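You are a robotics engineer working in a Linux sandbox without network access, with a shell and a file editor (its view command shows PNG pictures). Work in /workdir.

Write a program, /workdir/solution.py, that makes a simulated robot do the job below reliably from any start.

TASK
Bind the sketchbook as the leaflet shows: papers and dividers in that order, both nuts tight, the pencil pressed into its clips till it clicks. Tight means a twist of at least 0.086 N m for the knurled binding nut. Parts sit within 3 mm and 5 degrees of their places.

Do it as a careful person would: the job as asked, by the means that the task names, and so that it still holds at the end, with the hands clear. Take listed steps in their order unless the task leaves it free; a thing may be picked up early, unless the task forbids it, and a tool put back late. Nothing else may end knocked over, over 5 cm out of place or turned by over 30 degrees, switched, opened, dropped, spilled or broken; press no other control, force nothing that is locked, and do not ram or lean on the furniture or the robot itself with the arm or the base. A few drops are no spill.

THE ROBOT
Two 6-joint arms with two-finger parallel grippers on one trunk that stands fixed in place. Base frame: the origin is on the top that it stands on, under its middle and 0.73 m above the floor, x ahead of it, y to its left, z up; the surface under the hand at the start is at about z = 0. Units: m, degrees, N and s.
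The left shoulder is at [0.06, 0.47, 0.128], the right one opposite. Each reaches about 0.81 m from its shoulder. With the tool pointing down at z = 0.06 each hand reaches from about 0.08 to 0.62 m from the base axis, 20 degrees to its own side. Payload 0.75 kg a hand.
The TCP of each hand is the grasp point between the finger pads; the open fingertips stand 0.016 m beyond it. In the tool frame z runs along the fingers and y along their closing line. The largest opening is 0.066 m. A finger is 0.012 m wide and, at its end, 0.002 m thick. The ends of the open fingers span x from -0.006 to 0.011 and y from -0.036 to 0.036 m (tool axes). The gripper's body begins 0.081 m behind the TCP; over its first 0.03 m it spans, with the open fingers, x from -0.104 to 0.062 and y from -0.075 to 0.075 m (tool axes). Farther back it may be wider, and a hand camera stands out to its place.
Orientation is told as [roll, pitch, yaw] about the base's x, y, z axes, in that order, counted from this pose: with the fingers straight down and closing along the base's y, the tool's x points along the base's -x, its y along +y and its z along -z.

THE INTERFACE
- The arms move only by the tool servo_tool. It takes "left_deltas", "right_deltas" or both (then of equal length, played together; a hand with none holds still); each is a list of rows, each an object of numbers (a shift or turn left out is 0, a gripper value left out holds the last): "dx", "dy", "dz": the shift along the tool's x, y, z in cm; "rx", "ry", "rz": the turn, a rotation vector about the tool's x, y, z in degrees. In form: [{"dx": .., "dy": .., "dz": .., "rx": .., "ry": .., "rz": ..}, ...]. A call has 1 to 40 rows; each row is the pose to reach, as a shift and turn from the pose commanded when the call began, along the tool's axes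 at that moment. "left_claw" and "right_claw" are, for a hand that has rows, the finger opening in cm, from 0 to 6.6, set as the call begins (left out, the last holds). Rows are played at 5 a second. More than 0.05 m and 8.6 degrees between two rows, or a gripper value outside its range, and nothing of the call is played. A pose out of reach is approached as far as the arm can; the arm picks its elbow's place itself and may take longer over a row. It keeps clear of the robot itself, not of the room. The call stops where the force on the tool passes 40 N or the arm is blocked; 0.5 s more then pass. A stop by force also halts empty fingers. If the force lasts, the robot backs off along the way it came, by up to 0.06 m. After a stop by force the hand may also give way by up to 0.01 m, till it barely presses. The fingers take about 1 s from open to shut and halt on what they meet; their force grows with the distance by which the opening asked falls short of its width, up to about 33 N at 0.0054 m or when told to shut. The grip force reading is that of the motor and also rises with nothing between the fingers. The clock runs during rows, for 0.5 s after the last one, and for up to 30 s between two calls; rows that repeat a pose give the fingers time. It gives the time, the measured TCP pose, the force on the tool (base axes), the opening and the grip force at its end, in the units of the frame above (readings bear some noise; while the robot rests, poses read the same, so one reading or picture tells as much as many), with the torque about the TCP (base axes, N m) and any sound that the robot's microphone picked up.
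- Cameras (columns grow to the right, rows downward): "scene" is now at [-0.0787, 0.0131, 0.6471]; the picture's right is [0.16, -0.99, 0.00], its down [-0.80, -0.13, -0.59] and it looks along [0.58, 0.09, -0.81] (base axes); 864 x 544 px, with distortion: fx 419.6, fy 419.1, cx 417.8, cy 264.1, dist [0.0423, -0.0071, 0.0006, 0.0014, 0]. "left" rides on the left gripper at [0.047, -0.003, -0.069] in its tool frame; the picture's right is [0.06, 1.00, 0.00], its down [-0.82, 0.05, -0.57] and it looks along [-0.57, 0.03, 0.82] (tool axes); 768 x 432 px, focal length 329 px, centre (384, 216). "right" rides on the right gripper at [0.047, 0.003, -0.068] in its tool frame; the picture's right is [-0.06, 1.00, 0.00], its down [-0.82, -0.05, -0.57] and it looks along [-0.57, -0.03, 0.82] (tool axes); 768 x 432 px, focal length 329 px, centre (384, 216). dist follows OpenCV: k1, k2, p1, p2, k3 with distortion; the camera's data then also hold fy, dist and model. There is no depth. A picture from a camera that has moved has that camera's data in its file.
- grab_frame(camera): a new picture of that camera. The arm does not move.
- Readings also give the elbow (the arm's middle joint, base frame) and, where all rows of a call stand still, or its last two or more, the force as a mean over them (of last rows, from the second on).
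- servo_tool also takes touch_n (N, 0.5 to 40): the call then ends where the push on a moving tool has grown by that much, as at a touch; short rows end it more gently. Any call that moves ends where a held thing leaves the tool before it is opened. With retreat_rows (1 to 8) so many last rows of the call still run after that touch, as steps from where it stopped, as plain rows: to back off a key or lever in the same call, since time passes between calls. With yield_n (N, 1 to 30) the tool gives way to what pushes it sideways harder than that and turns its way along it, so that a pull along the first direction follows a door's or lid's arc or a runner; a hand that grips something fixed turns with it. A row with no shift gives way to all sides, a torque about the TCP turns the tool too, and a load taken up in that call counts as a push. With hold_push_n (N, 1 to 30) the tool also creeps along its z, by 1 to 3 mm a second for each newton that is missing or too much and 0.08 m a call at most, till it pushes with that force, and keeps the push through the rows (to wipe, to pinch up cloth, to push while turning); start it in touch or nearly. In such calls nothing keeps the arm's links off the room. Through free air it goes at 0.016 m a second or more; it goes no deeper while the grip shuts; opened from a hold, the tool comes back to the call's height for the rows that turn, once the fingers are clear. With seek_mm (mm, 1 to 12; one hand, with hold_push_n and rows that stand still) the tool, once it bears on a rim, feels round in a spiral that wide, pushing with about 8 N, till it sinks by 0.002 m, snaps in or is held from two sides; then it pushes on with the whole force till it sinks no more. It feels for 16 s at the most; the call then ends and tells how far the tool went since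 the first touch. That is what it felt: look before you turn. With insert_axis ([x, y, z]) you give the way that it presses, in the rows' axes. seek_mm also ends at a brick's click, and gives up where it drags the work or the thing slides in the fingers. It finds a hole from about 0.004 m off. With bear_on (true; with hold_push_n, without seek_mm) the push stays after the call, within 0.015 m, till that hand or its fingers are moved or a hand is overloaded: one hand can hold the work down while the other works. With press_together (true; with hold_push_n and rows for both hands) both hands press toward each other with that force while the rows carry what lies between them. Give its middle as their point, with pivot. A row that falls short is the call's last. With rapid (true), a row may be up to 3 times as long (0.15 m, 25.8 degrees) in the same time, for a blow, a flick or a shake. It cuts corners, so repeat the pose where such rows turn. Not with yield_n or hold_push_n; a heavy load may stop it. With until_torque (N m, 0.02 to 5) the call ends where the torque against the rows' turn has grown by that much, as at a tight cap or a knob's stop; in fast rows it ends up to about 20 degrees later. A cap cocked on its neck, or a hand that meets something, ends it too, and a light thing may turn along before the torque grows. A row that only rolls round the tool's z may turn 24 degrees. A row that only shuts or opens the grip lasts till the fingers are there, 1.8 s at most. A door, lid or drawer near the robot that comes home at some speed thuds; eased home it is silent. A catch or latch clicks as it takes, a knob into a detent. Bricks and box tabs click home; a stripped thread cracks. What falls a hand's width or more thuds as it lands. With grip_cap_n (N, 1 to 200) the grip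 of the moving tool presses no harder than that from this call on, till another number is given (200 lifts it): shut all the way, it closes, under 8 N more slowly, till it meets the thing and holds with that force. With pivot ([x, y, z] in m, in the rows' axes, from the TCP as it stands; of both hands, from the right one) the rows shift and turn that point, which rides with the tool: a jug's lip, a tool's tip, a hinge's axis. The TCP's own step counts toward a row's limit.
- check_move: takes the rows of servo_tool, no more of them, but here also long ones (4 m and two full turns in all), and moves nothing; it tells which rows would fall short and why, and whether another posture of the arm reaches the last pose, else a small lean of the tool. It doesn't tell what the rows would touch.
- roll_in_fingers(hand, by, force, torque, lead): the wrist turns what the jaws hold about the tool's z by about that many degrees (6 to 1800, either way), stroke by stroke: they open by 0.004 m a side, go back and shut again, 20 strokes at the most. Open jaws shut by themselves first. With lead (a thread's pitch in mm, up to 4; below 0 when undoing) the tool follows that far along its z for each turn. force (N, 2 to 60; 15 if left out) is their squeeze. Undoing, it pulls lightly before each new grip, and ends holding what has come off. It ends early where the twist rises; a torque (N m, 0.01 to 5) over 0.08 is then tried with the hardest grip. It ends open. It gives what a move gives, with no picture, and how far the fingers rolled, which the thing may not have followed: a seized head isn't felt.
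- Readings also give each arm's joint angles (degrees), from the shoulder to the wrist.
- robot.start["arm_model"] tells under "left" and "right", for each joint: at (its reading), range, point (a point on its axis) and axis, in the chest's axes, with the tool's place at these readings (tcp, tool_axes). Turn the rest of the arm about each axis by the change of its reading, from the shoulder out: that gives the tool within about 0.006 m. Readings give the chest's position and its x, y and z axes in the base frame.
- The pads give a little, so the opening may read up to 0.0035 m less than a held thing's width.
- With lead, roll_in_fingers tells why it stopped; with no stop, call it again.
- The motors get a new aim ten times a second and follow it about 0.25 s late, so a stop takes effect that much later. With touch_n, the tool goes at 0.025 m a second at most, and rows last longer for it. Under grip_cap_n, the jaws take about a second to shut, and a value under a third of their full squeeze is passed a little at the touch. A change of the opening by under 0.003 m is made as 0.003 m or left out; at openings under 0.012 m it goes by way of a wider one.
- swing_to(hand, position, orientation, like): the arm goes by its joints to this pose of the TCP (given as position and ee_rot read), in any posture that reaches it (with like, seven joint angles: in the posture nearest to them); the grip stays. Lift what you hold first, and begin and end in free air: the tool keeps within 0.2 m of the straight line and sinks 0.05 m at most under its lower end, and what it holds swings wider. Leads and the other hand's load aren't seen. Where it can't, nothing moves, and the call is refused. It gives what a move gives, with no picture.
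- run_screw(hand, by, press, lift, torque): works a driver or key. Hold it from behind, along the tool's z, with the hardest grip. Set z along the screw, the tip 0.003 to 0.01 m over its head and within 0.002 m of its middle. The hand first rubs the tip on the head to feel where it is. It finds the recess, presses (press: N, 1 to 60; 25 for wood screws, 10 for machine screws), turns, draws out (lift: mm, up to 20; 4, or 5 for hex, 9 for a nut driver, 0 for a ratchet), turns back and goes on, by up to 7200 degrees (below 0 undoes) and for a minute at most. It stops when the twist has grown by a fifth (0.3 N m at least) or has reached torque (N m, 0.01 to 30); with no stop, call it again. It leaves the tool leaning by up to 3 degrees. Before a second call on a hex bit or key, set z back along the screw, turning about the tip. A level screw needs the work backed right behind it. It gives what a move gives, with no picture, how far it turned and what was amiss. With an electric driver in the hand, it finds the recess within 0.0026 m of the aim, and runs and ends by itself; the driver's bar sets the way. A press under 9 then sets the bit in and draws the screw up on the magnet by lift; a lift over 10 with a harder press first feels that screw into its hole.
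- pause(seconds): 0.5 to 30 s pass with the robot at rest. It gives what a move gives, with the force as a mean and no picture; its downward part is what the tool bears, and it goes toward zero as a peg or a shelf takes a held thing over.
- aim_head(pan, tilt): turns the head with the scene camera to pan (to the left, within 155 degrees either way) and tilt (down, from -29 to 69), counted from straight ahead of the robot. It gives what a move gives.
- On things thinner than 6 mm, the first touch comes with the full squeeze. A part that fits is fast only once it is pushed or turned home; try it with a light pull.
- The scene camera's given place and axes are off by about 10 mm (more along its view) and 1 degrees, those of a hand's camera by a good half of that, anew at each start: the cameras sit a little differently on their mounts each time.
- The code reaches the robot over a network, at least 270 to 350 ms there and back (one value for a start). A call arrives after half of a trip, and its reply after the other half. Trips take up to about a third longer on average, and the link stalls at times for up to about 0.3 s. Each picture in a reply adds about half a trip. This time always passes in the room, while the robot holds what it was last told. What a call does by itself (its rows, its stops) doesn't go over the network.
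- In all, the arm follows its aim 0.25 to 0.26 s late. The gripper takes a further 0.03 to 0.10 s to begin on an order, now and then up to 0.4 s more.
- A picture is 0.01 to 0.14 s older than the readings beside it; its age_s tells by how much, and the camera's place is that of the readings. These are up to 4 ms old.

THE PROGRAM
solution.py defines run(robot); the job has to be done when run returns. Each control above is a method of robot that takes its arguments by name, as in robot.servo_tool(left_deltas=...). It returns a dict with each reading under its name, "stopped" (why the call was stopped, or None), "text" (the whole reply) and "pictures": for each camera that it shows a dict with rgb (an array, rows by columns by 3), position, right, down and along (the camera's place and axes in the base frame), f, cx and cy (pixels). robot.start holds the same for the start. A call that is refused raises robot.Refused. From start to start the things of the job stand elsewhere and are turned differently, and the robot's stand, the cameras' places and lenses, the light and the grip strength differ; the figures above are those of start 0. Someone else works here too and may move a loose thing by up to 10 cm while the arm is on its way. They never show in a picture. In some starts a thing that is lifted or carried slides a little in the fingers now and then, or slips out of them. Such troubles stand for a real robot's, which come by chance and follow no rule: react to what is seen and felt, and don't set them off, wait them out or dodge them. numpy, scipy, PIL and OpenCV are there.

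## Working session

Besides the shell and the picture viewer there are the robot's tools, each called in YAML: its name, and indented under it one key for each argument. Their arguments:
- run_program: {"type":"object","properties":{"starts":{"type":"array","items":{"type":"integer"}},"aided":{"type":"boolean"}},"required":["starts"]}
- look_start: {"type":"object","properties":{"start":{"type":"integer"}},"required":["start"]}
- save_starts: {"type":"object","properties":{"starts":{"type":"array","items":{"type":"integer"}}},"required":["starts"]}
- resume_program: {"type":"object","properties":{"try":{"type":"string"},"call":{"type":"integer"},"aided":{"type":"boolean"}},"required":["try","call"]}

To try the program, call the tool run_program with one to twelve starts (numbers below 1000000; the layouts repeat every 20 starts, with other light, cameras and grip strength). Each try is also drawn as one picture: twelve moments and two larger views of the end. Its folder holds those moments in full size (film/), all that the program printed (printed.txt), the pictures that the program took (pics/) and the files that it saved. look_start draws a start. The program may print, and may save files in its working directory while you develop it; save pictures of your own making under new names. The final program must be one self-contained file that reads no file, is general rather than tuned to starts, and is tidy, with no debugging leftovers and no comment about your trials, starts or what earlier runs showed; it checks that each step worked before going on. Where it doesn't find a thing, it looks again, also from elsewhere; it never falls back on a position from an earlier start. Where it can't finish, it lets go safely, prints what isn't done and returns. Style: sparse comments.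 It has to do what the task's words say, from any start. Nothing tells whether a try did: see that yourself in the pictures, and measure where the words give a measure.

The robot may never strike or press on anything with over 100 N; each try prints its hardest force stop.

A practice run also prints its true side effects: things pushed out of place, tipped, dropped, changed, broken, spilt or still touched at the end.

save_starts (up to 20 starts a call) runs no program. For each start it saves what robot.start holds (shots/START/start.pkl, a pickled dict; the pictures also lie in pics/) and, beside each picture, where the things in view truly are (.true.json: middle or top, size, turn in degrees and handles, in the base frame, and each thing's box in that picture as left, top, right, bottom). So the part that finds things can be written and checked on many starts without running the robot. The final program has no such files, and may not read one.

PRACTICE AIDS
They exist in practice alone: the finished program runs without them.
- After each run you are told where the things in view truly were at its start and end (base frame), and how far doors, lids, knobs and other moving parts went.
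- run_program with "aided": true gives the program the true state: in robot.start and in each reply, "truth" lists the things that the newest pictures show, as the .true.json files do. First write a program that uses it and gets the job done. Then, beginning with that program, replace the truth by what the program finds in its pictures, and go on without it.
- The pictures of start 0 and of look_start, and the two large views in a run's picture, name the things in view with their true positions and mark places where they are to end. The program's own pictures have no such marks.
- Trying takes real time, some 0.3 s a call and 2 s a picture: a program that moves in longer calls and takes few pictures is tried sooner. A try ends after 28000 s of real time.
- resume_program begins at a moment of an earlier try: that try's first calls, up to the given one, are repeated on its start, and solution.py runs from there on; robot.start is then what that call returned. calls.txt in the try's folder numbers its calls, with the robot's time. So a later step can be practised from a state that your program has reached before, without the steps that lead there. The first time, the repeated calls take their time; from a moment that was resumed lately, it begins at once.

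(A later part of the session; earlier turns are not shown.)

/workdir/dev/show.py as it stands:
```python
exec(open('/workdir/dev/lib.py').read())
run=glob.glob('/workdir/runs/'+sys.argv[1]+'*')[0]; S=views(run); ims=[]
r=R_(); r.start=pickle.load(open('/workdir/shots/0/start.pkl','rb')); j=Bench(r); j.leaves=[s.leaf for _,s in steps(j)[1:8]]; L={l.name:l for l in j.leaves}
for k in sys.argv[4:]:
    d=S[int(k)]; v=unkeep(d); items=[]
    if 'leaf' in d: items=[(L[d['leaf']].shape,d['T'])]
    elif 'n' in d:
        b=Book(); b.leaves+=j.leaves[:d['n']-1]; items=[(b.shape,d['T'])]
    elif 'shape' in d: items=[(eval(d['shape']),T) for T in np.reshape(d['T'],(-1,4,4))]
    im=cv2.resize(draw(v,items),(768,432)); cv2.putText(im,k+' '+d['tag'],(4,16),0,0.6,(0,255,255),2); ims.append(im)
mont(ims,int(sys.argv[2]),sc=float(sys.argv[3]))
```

View /workdir/runs/032_start1/film.png

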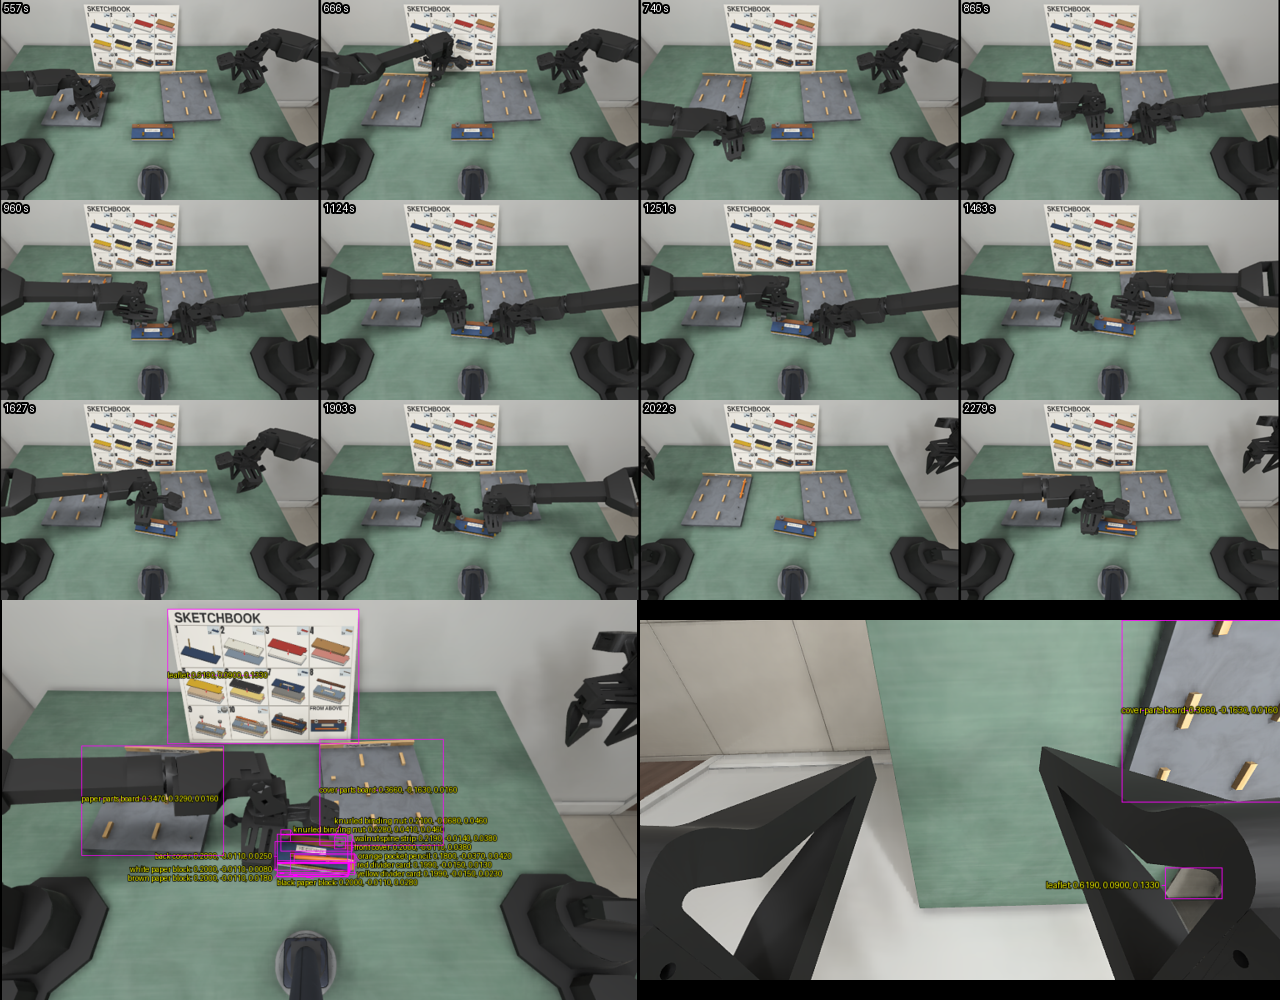

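```bash
cd /workdir && ls -l --time-style=full-iso runs/032_start1/pics | grep png | awk '{print $7,$9}' | cut -c1-8,19- | awk '{printf "%s | ", $0} NR%4==0{print ""}'; echo; head -3 runs/032_start1/calls.txt; sed -n '300,304p' runs/032_start1/calls.txt; uptime
```

```text
00:00:00 1004_left.png | 00:00:00 1007_left.png | 00:00:00 1024_left.png | 00:00:00 1026_left.png | 
00:00:00 1043_left.png | 00:00:00 1045_left.png | 00:00:00 1059_left.png | 00:00:00 1062_left.png | 
00:00:00 329_left.png | 00:00:00 340_left.png | 00:00:00 343_left.png | 00:00:00 345_left.png | 
00:00:00 347_left.png | 00:00:00 349_left.png | 00:00:00 351_left.png | 00:00:00 354_left.png | 
00:00:00 357_left.png | 00:00:00 360_left.png | 00:00:00 364_left.png | 00:00:00 378_left.png | 
00:00:00 381_left.png | 00:00:00 385_left.png | 00:00:00 387_left.png | 00:00:00 389_left.png | 
00:00:00 405_left.png | 00:00:00 421_left.png | 00:00:00 424_right.png | 00:00:00 433_left.png | 
00:00:00 448_left.png | 00:00:00 463_left.png | 00:00:00 478_left.png | 00:00:00 492_left.png | 
00:00:00 507_left.png | 00:00:00 522_left.png | 00:00:00 538_left.png | 00:00:00 554_right.png | 
00:00:00 562_left.png | 00:00:00 588_right.png | 00:00:00 597_left.png | 00:00:00 613_left.png | 
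00:00:00 619_left.png | 00:00:00 627_left.png | 00:00:00 644_left.png | 00:00:00 657_left.png | 
00:00:00 665_right.png | 00:00:00 684_right.png | 00:00:00 699_right.png | 00:00:00 715_right.png | 
00:00:00 731_right.png | 00:00:00 748_right.png | 00:00:00 759_right.png | 00:00:00 765_right.png | 
00:00:00 782_left.png | 00:00:00 790_right.png | 00:00:00 806_right.png | 00:00:00 822_right.png | 
00:00:00 837_right.png | 00:00:00 853_right.png | 00:00:00 870_right.png | 00:00:00 885_right.png | 
00:00:00 901_right.png | 00:00:00 918_right.png | 00:00:00 929_right.png | 00:00:00 935_right.png | 
00:00:00 952_left.png | 00:00:00 956_scene.png | 00:00:00 958_left.png | 00:00:00 960_left.png | 
00:00:00 969_left.png | 00:00:00 979_left.png | 00:00:00 984_left.png | 00:00:00 986_left.png | 

1 2.0 s swing_to
2 2.4 s grab_frame
3 5.0 s swing_to
300 608.7 s servo_tool
301 609.0 s grab_frame
302 618.0 s servo_tool
303 618.3 s grab_frame
304 624.8 s servo_tool
 07:24:24 up  4:35,  0 users,  load average: 0.01, 0.02, 0.00
```

```bash
cd /workdir && for r in 021 022 023 024; do echo == $r; cut -c1-170 runs/${r}_start2/log.txt | tail -n 26; done
```

```text
== 021
1133 #34     twist 0.01 -135.92 [1.90 -4.20 5.90] [0.40 0.15 -0.05] 35.37
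1135 #34     twist 0.08 -138.56 [1.20 -0.30 3.70] [-0.17 -0.01 0.08] 28.98
1137 #34     twist 0.04 -141.76 [0.00 -0.20 4.10] [0.01 0.07 0.05] 22.07
1144 #35   stroke 0.36 [246.8 124.1 49.4] [12.5 -23.2 39.2 -5.12 -2.84 -0.15]
1160 #35     turned -129.83 [0.10 -0.50 -0.01 0.02 -0.10 -0.17] [2.10 -3.60 4.20] [0.33 0.24 0.03] 61.50 50.77
1162 #35     twist 0.02 -132.87 [0.50 -3.60 4.90] [0.31 0.13 -0.06] 42.65
1164 #35     twist 0.08 -135.55 [-0.80 0.10 3.50] [-0.20 -0.03 0.09] 35.15
1166 #35     twist 0.02 -138.89 [2.10 -4.20 5.40] [0.28 0.17 -0.02] 28.14
1168 #35     twist 0.11 -141.36 [0.30 0.70 1.40] [-0.42 -0.17 0.10] 22.36
1175 #36   stroke 0.27 [245.0 124.3 48.9] [10.7 -22.6 38.9 -5.36 -3.17 -0.17]
1192 #36     turned -129.47 [0.11 -0.56 -0.03 -0.01 -0.17 -0.53] [-0.90 1.80 1.80] [-0.02 0.01 0.03] 62.10 50.87
1194 #36     twist 0.03 -132.84 [2.00 -3.80 6.40] [0.41 0.14 -0.04] 42.66
1196 #36     twist 0.01 -135.96 [1.90 -4.10 5.50] [0.41 0.17 0.00] 34.52
1198 #36     twist 0.00 -138.98 [0.60 -1.40 4.30] [0.17 0.11 0.05] 27.81
1200 #36     twist 0.05 -141.72 [-1.40 3.50 2.00] [-0.37 -0.16 0.10] 21.73
Traceback (most recent call last):
  File "solution.py", line 1173, in run
    job=CLOCK[0]=load(m['state'],robot,{}); resumed(job)
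                                            ~~~~~~~^^^^^
  File "solution.py", line 1195, in resumed
    self.tighten(a,post); mark(self,'tight%d'%(post[0]>0))
    ~~~~~~~~~~~~^^^^^^^^
  File "solution.py", line 1083, in tighten
    raise Trouble('the nut does not get tight')
<run_path>.Trouble: the nut does not get tight

== 022
 849 #0 grip [-0.00 -1.33 -0.05 0.10 -0.33 -0.17] 130.10 [0.35 0.34 0.00] [3.80 -6.10 1.30] [258.8 118.2 59.2] 19.60
 855 #0 run True [-0.06 -0.34 0.13 -0.26 -0.07 -0.65] -39.25 [-0.06 -0.01 0.13] [-1.90 -0.30 4.50] [257.1 117.5 58.1] 19.60
 868 #1 STOP stopped in row 17 (left hand): the held thing left the tool; the commanded pose is now the measured one
Traceback (most recent call last):
  File "solution.py", line 1173, in run
    job=CLOCK[0]=load(m['state'],robot,{}); resumed(job)
                                            ~~~~~~~^^^^^
  File "solution.py", line 1190, in resumed
    free=a.roll(a.q[5]-170*DEG,10*DEG,9,until_torque=0.06); say('run %s'%free); see()
  File "solution.py", line 728, in roll
    return self.play([(self.aim + start) / 2, start] * (push > 0) + [*turning, end], **options)
           ~~~~~~~~~^^^^^^^^^^^^^^^^^^^^^^^^^^^^^^^^^^^^^^^^^^^^^^^^^^^^^^^^^^^^^^^^^^^^^^^^^^^
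  File "solution.py", line 1134, in play
    try: return _play(self,aims,**k)
                ~~~~~^^^^^^^^^^^^^^^
  File "solution.py", line 646, in play
    raise Trouble(f'the {self.side} arm was stopped: {self.reply["stopped"]}')
<run_path>.Trouble: the left arm was stopped: stopped in row 17 (left hand): the held thing left the tool; the commanded pose is now the measured one

== 023
 871 #3 step [0.20 0.13 0.27 -0.29 0.10 -0.33] 57.65 [0.07 -0.03 0.09] [-0.80 -0.40 11.0] [257.8 114.9 56.5] 19.60
 871 #4    book 0.33 16 -128.15
 873 #4 step [0.21 0.13 0.27 -0.29 0.09 -0.32] 50.64 [0.07 -0.11 0.07] [-1.50 -1.70 11.2] [257.8 115.0 56.4] 19.60
 874 #4 step [0.21 0.11 0.31 -0.28 -0.01 -0.53] 43.85 [-0.03 -0.10 0.12] [0.40 -2.00 10.1] [257.7 115.1 56.5] 19.60
 876 #4 step [0.21 0.11 0.29 -0.26 -0.01 -0.42] 36.74 [0.17 -0.05 0.11] [0.70 -2.60 12.4] [257.7 115.2 56.4] 19.60
 876 #5    book 0.32 15 -129.43
 878 #5 step [0.22 0.16 0.21 -0.27 0.08 -0.18] 29.50 [0.26 -0.12 0.07] [3.20 -5.70 11.7] [257.7 115.3 56.4] 19.60
 879 #5 step [0.20 0.14 0.25 -0.21 0.01 -0.51] 22.83 [0.07 -0.20 0.12] [1.70 -3.10 10.3] [257.7 115.4 56.4] 19.60
 880 #5 step [0.21 0.04 0.38 -0.21 -0.08 -0.69] 16.01 [0.03 -0.21 0.13] [0.90 -3.10 10.9] [257.9 115.1 56.3] 19.60
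 880 #6    book 0.29 11 -129.20
 882 #6 step [0.19 0.09 0.31 -0.14 -0.04 -0.82] 9.14 [-0.07 -0.30 0.14] [-1.20 1.40 8.80] [257.8 115.3 56.3] 19.60
 883 #6 step [0.20 0.04 0.38 -0.16 -0.14 -0.78] 2.10 [-0.03 -0.29 0.16] [-0.50 2.10 9.90] [257.8 115.3 56.3] 19.60
 884 #6 step [0.20 0.07 0.31 -0.14 -0.06 -0.87] -4.81 [0.50 0.06 0.12] [1.40 -3.40 14.1] [257.8 115.4 56.2] 19.60
 884 #7    book 0.72 36 -129.60
 886 #7 step [0.24 0.08 0.30 -0.21 -0.02 -0.77] -11.91 [0.11 -0.15 0.17] [0.90 -0.80 12.1] [257.9 115.4 56.2] 19.60
 887 #7 step [0.25 0.07 0.31 -0.22 -0.07 -0.73] -18.95 [0.30 -0.13 0.15] [-0.10 -1.10 11.2] [257.9 115.5 56.2] 19.60
 888 #7 step [0.25 0.07 0.31 -0.20 -0.06 -0.84] -25.84 [0.26 -0.13 0.11] [1.20 -1.80 11.4] [257.9 115.5 56.2] 19.60
 888 #8    book 0.74 45 -130.74
 890 #8 step [0.27 0.09 0.28 -0.26 -0.06 -0.68] -33.00 [0.15 -0.18 0.17] [-2.00 0.10 9.80] [257.8 115.6 56.2] 19.60
 892 #8 step [0.26 0.08 0.30 -0.24 -0.08 -0.80] -39.88 [-0.09 -0.36 0.19] [-4.60 5.60 7.30] [257.8 115.6 56.2] 19.60
 893 #8 step [0.28 0.05 0.31 -0.29 -0.09 -0.65] -47.03 [-0.08 -0.31 0.19] [-2.50 2.30 9.60] [257.8 115.6 56.1] 19.60
 893 #9    book 0.53 30 -132.63
 894 #9 step [0.21 0.07 0.30 -0.10 -0.08 -0.73] -53.95 [0.10 -0.18 0.26] [-0.40 -0.10 10.5] [257.8 115.7 56.1] 19.60
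 896 #9 step [0.26 0.03 0.35 -0.22 -0.16 -0.74] -60.94 [0.27 -0.09 0.06] [-0.80 -0.50 10.6] [257.8 115.7 56.1] 19.60
 897 #9 step [0.25 0.04 0.32 -0.20 -0.10 -0.58] -68.10 [0.00 -0.10 0.14] [-1.40 2.00 7.80] [257.8 115.7 56.0] 19.20
 897 #10    book 0.37 32 -134.61
== 024
 852 #20 MARK s16 call 476
 861 #20     twist 17 0.09 0.08 0.09 20.00 [0.67 0.40 -0.16] []
 863 #20 MARK s17 call 481
 866 #20   nut on 0.43 [262.6 94.6 54.8]
 872 #21     twist 18 0.21 0.11 0.24 19.60 [-0.15 -1.05 1.44] []
 874 #21 MARK s18 call 487
 881 #21 STOP stopped in row 11 (left hand): the held thing left the tool; the commanded pose is now the measured one
Traceback (most recent call last):
  File "solution.py", line 1203, in run
    job=CLOCK[0]=load(m['state'],robot,{}); resumed(job)
                                            ~~~~~~~^^^^^
  File "solution.py", line 1225, in resumed
    self.tighten(a,post); mark(self,'tight%d'%(post[0]>0))
    ~~~~~~~~~~~~^^^^^^^^
  File "solution.py", line 1103, in tighten
    twist = arm.roll(end, pace=12 * DEG)
  File "solution.py", line 724, in roll
    self.play(aims)
    ~~~~~~~~~^^^^^^
  File "solution.py", line 1164, in play
    try: return _play(self,aims,**k)
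                ~~~~~^^^^^^^^^^^^^^^
  File "solution.py", line 643, in play
    raise Trouble(f'the {self.side} arm was stopped: {self.reply["stopped"]}')
<run_path>.Trouble: the left arm was stopped: stopped in row 11 (left hand): the held thing left the tool; the commanded pose is now the measured one
```

```bash
cd /workdir && for r in 025 026 027; do echo == $r; cut -c1-170 runs/${r}_start2/log.txt | tail -n 30; done; sed -n '/^def resumed/,/^RESUME/p' runs/022_start2/solution.py | cut -c1-200 | head -40
```

```text
== 025
 865 #0 holder 56.00
 867 #0 nut 1.00 [258.8 97.4 48.0]
 891 #1    [0.11 0.15 0.11 0.09 0.09 0.14 0.15 0.10 0.16 0.12 0.13 0.14]
 891 #1    [0.13 0.15 0.12 0.16 0.09 0.10 0.17 0.09 0.10 0.08 0.12 0.08]
 891 #1    [20.0 19.6 19.6 19.6 19.6 19.6 19.6 19.6 19.6 19.6 19.6 19.6]
 891 #1 [-2.61 -1.62 1.72 5.98 1.36 95.3]
 893 #2 MARK t0 call 500
 895 #2 nut 0.95 [257.6 98.2 47.7]
 918 #3    [0.19 0.20 0.17 0.15 0.14 0.19 0.15 0.19 0.20 0.21 0.18 0.18]
 918 #3    [0.21 0.28 0.18 0.17 0.16 0.15 0.14 0.27 0.15 0.25 0.16 0.26]
 918 #3    [19.6 19.6 19.6 19.6 19.6 19.6 19.6 19.6 19.6 19.6 19.6 19.6]
 918 #3 [-3.66 -1.03 1.40 4.42 2.37 95.3]
 921 #4 MARK t1 call 518
 923 #4 nut 0.97 [257.6 98.5 47.5]
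 946 #5    [0.15 0.14 0.13 0.11 0.16 0.16 0.17 0.18 0.22 0.13 0.20 0.22]
 946 #5    [0.21 0.15 0.03 0.14 0.12 0.22 0.16 0.11 0.24 0.05 0.22 0.29]
 946 #5    [19.6 19.6 19.6 19.6 19.6 19.6 19.6 19.6 19.6 19.6 19.6 19.6]
 946 #5 [-4.60 -0.29 0.66 2.40 2.20 95.1]
 948 #6 MARK t2 call 536
== 026
 896 #3 MARK t2 call 515
 899 #3 nut 0.98 [257.4 100.5 47.7]
 903 #4 [('walnu', [0.244, 0.035, 0.038], 92.0), ('knurl', [0.243, 0.09, 0.046], 171.0)]
 905 #4     0.18 0.24 148.06 25.90 [('walnu', [0.245, 0.035, 0.038], 91.0), ('knurl', [0.244, 0.09, 0.046], 161.0)] []
 907 #4     0.27 0.30 124.53 25.70 [('walnu', [0.245, 0.034, 0.038], 91.0), ('knurl', [0.244, 0.09, 0.046], 159.0)] []
 909 #4     0.19 0.23 100.08 25.90 [('walnu', [0.243, 0.035, 0.038], 92.0), ('knurl', [0.242, 0.09, 0.046], 158.0)] []
 912 #4     0.19 0.17 76.08 26.10 [('walnu', [0.242, 0.036, 0.038], 92.0), ('knurl', [0.24, 0.091, 0.046], 157.0)] []
 914 #4 MARK t3 call 529
 916 #4 nut 0.98 [257.4 100.2 47.6]
 920 #5 [('walnu', [0.245, 0.034, 0.038], 92.0), ('knurl', [0.243, 0.09, 0.046], 156.0)]
 922 #5     0.11 0.22 148.05 26.60 [('walnu', [0.245, 0.034, 0.038], 91.0), ('knurl', [0.244, 0.09, 0.046], 155.0)] []
 925 #5     0.12 0.04 124.08 26.70 [('walnu', [0.245, 0.034, 0.038], 91.0), ('knurl', [0.245, 0.089, 0.046], 153.0)] []
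 927 #5     0.15 0.09 100.27 26.30 [('walnu', [0.245, 0.034, 0.038], 91.0), ('knurl', [0.244, 0.089, 0.046], 152.0)] []
 929 #5     0.17 0.11 76.38 26.00 [('walnu', [0.245, 0.034, 0.038], 91.0), ('knurl', [0.244, 0.09, 0.046], 151.0)] []
 932 #5 MARK t4 call 543
 934 #5 nut 0.97 [258.6 100.0 47.6]
 938 #6 [('walnu', [0.245, 0.034, 0.038], 91.0), ('knurl', [0.244, 0.089, 0.046], 151.0)]
 940 #6     0.13 0.09 147.91 26.50 [('walnu', [0.246, 0.034, 0.038], 91.0), ('knurl', [0.245, 0.089, 0.046], 150.0)] []
 942 #6     0.12 0.09 123.86 25.50 [('walnu', [0.246, 0.034, 0.038], 91.0), ('knurl', [0.245, 0.089, 0.046], 149.0)] []
 944 #6     0.11 0.09 99.82 26.10 [('walnu', [0.244, 0.034, 0.038], 91.0), ('knurl', [0.243, 0.09, 0.046], 148.0)] []
 946 #6     0.15 0.09 76.02 26.10 [('walnu', [0.242, 0.035, 0.038], 92.0), ('knurl', [0.24, 0.091, 0.047], 148.0)] []
 949 #6 MARK t5 call 557
 951 #6 nut 1.00 [258.0 100.0 47.7]
 955 #7 [('walnu', [0.245, 0.034, 0.038], 91.0), ('knurl', [0.244, 0.089, 0.046], 148.0)]
 957 #7     0.12 0.23 147.49 25.70 [('walnu', [0.245, 0.034, 0.038], 91.0), ('knurl', [0.245, 0.089, 0.046], 146.0)] []
 960 #7     0.13 0.24 123.58 25.90 [('walnu', [0.245, 0.034, 0.038], 91.0), ('knurl', [0.245, 0.089, 0.046], 145.0)] []
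 962 #7     0.15 0.13 99.69 26.10 [('walnu', [0.244, 0.034, 0.038], 91.0), ('knurl', [0.243, 0.09, 0.046], 144.0)] []
 964 #7     0.13 0.07 75.55 25.70 [('walnu', [0.242, 0.035, 0.038], 92.0), ('knurl', [0.24, 0.09, 0.046], 144.0)] []
 966 #7 MARK t6 call 571
 977 #7 free [0.07 0.08 0.05 0.10 0.01]
== 027
 974 #0 grip 26.20 19.60 [('knurl', [0.243, 0.09, 0.046], 144.0)]
 989 #0 small [0.17 0.14 0.12 0.14 0.19 0.25 0.20 0.18 0.14 0.11] 0.16 [('knurl', [0.246, 0.089, 0.047], 138.0)]
 997 #0 grip 26.00 19.60 [('knurl', [0.245, 0.089, 0.046], 138.0)]
1012 #0 small [0.19 0.23 0.21 0.11 0.15 0.21 0.23 0.24 0.21 0.13] 0.19 [('knurl', [0.246, 0.089, 0.046], 131.0)]
1043 #0 free [0.09 0.12 0.09 0.09 0.09 0.09 0.12 0.11 0.09 0.08 0.10 0.10 0.11 0.10 0.11 0.07 0.10 0.06 0.06 0.09] 0.09
1052 #0 grip 26.40 19.60 [('knurl', [0.244, 0.09, 0.046], 132.0)]
1057 #0 fast [0.26 0.17 0.22] [('knurl', [0.242, 0.091, 0.046], 130.0)]
1065 #0 grip 26.00 19.60 [('knurl', [0.245, 0.09, 0.046], 129.0)]
1080 #0 deep [0.14 0.18 0.24 0.24 0.22 0.19 0.20 0.14 0.16 0.15] 0.19 [('knurl', [0.245, 0.09, 0.046], 117.0)]
1087 #0 grip 26.00 19.60 [('knurl', [0.245, 0.09, 0.046], 117.0)]
1096 #0 until 0.20 None 90.49 [0.26 0.22 0.10] [('knurl', [0.246, 0.089, 0.046], 113.0)]
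1103 #0 grip 26.20 20.00 [('knurl', [0.245, 0.09, 0.046], 113.0)]
1112 #0 until 0.15 None 89.37 [0.22 0.03 0.13] [('knurl', [0.243, 0.09, 0.046], 109.0)]
1120 #0 grip 26.40 20.00 [('knurl', [0.245, 0.089, 0.046], 109.0)]
1122 #0 until 0.12 stopped in row 3 (left hand): the torque grew by the amount asked; the commanded pose is now the measured one 143.33 [-0.13 -0.01 -0.08] [('knurl', [0.
1136 #0 rif 0.09 the twist at the wrist rose to the torque asked for ['fingers rolled: 11.0', 'strokes: 2', 'stopped: the twist at the wrist rose to the torque asked for'
1149 #0 rif 0.13 the twist at the wrist rose to the torque asked for ['fingers rolled: 12.0', 'strokes: 2', 'stopped: the twist at the wrist rose to the torque asked for'
def resumed(self):
    a=self.left; book=self.book; robot=self.robot; CALLS[0]=457
    a.take(robot.start); a.aim=np.array([1.0750535587611456, 0.22768140285784394, 1.773294807567403, 0.07517493853020936, 1.090158159284921, 2.271492534467502])
    def say(t): log(t,(a.aim-a.q)/DEG,a.q[5]/DEG,a.reply['left_torque'],a.reply['left_force'],a.tool[:3,3]*1e3,a.opening*1e3)
    def see():
        v=a.look(); keep('v',v)
    a.move(shifted(a.tool,-EZ*2*MM),pace=0.005); a.grip(0); say('grip')
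    free=a.roll(a.q[5]-170*DEG,10*DEG,9,until_torque=0.06); say('run %s'%free); see()
    if free:
        a.play([a.bearing(0)]*2); a.grip(34*MM); a.roll(130*DEG); a.grip(0)
        free=a.roll(a.q[5]-170*DEG,10*DEG,9,until_torque=0.06); say('run %s'%free); see()
    start=a.bearing(9); a.play([start]*2); say('press')
    for k in range(14):
        end=a.aim.copy(); end[5]-=3*DEG; a.play([(a.aim+end)/2,end,end]); say('step')
        if k%3==2: see()

RESUME=b'gASVNjcAAAAAAAB9lCiMBGNhbGyUTW8BjAVzdGF0ZZR9lCiMAUCUjANKb2KUjANAaWSUigZwzcRqCn+MAWSUfZQojARsZWZ0lH2UKGgEjANBcm2UaAaKBoDexGoKf2gHfZQojARzaWRllIwEbGVmdJSMBHNpZ26USwGMBHplcm+UjBZudW1weS5fY29yZS5
```

```bash
cd /workdir && python dev/show.py 032 2 1 36 58 62 63 64 65 66 67
```

```text
(no output)
```

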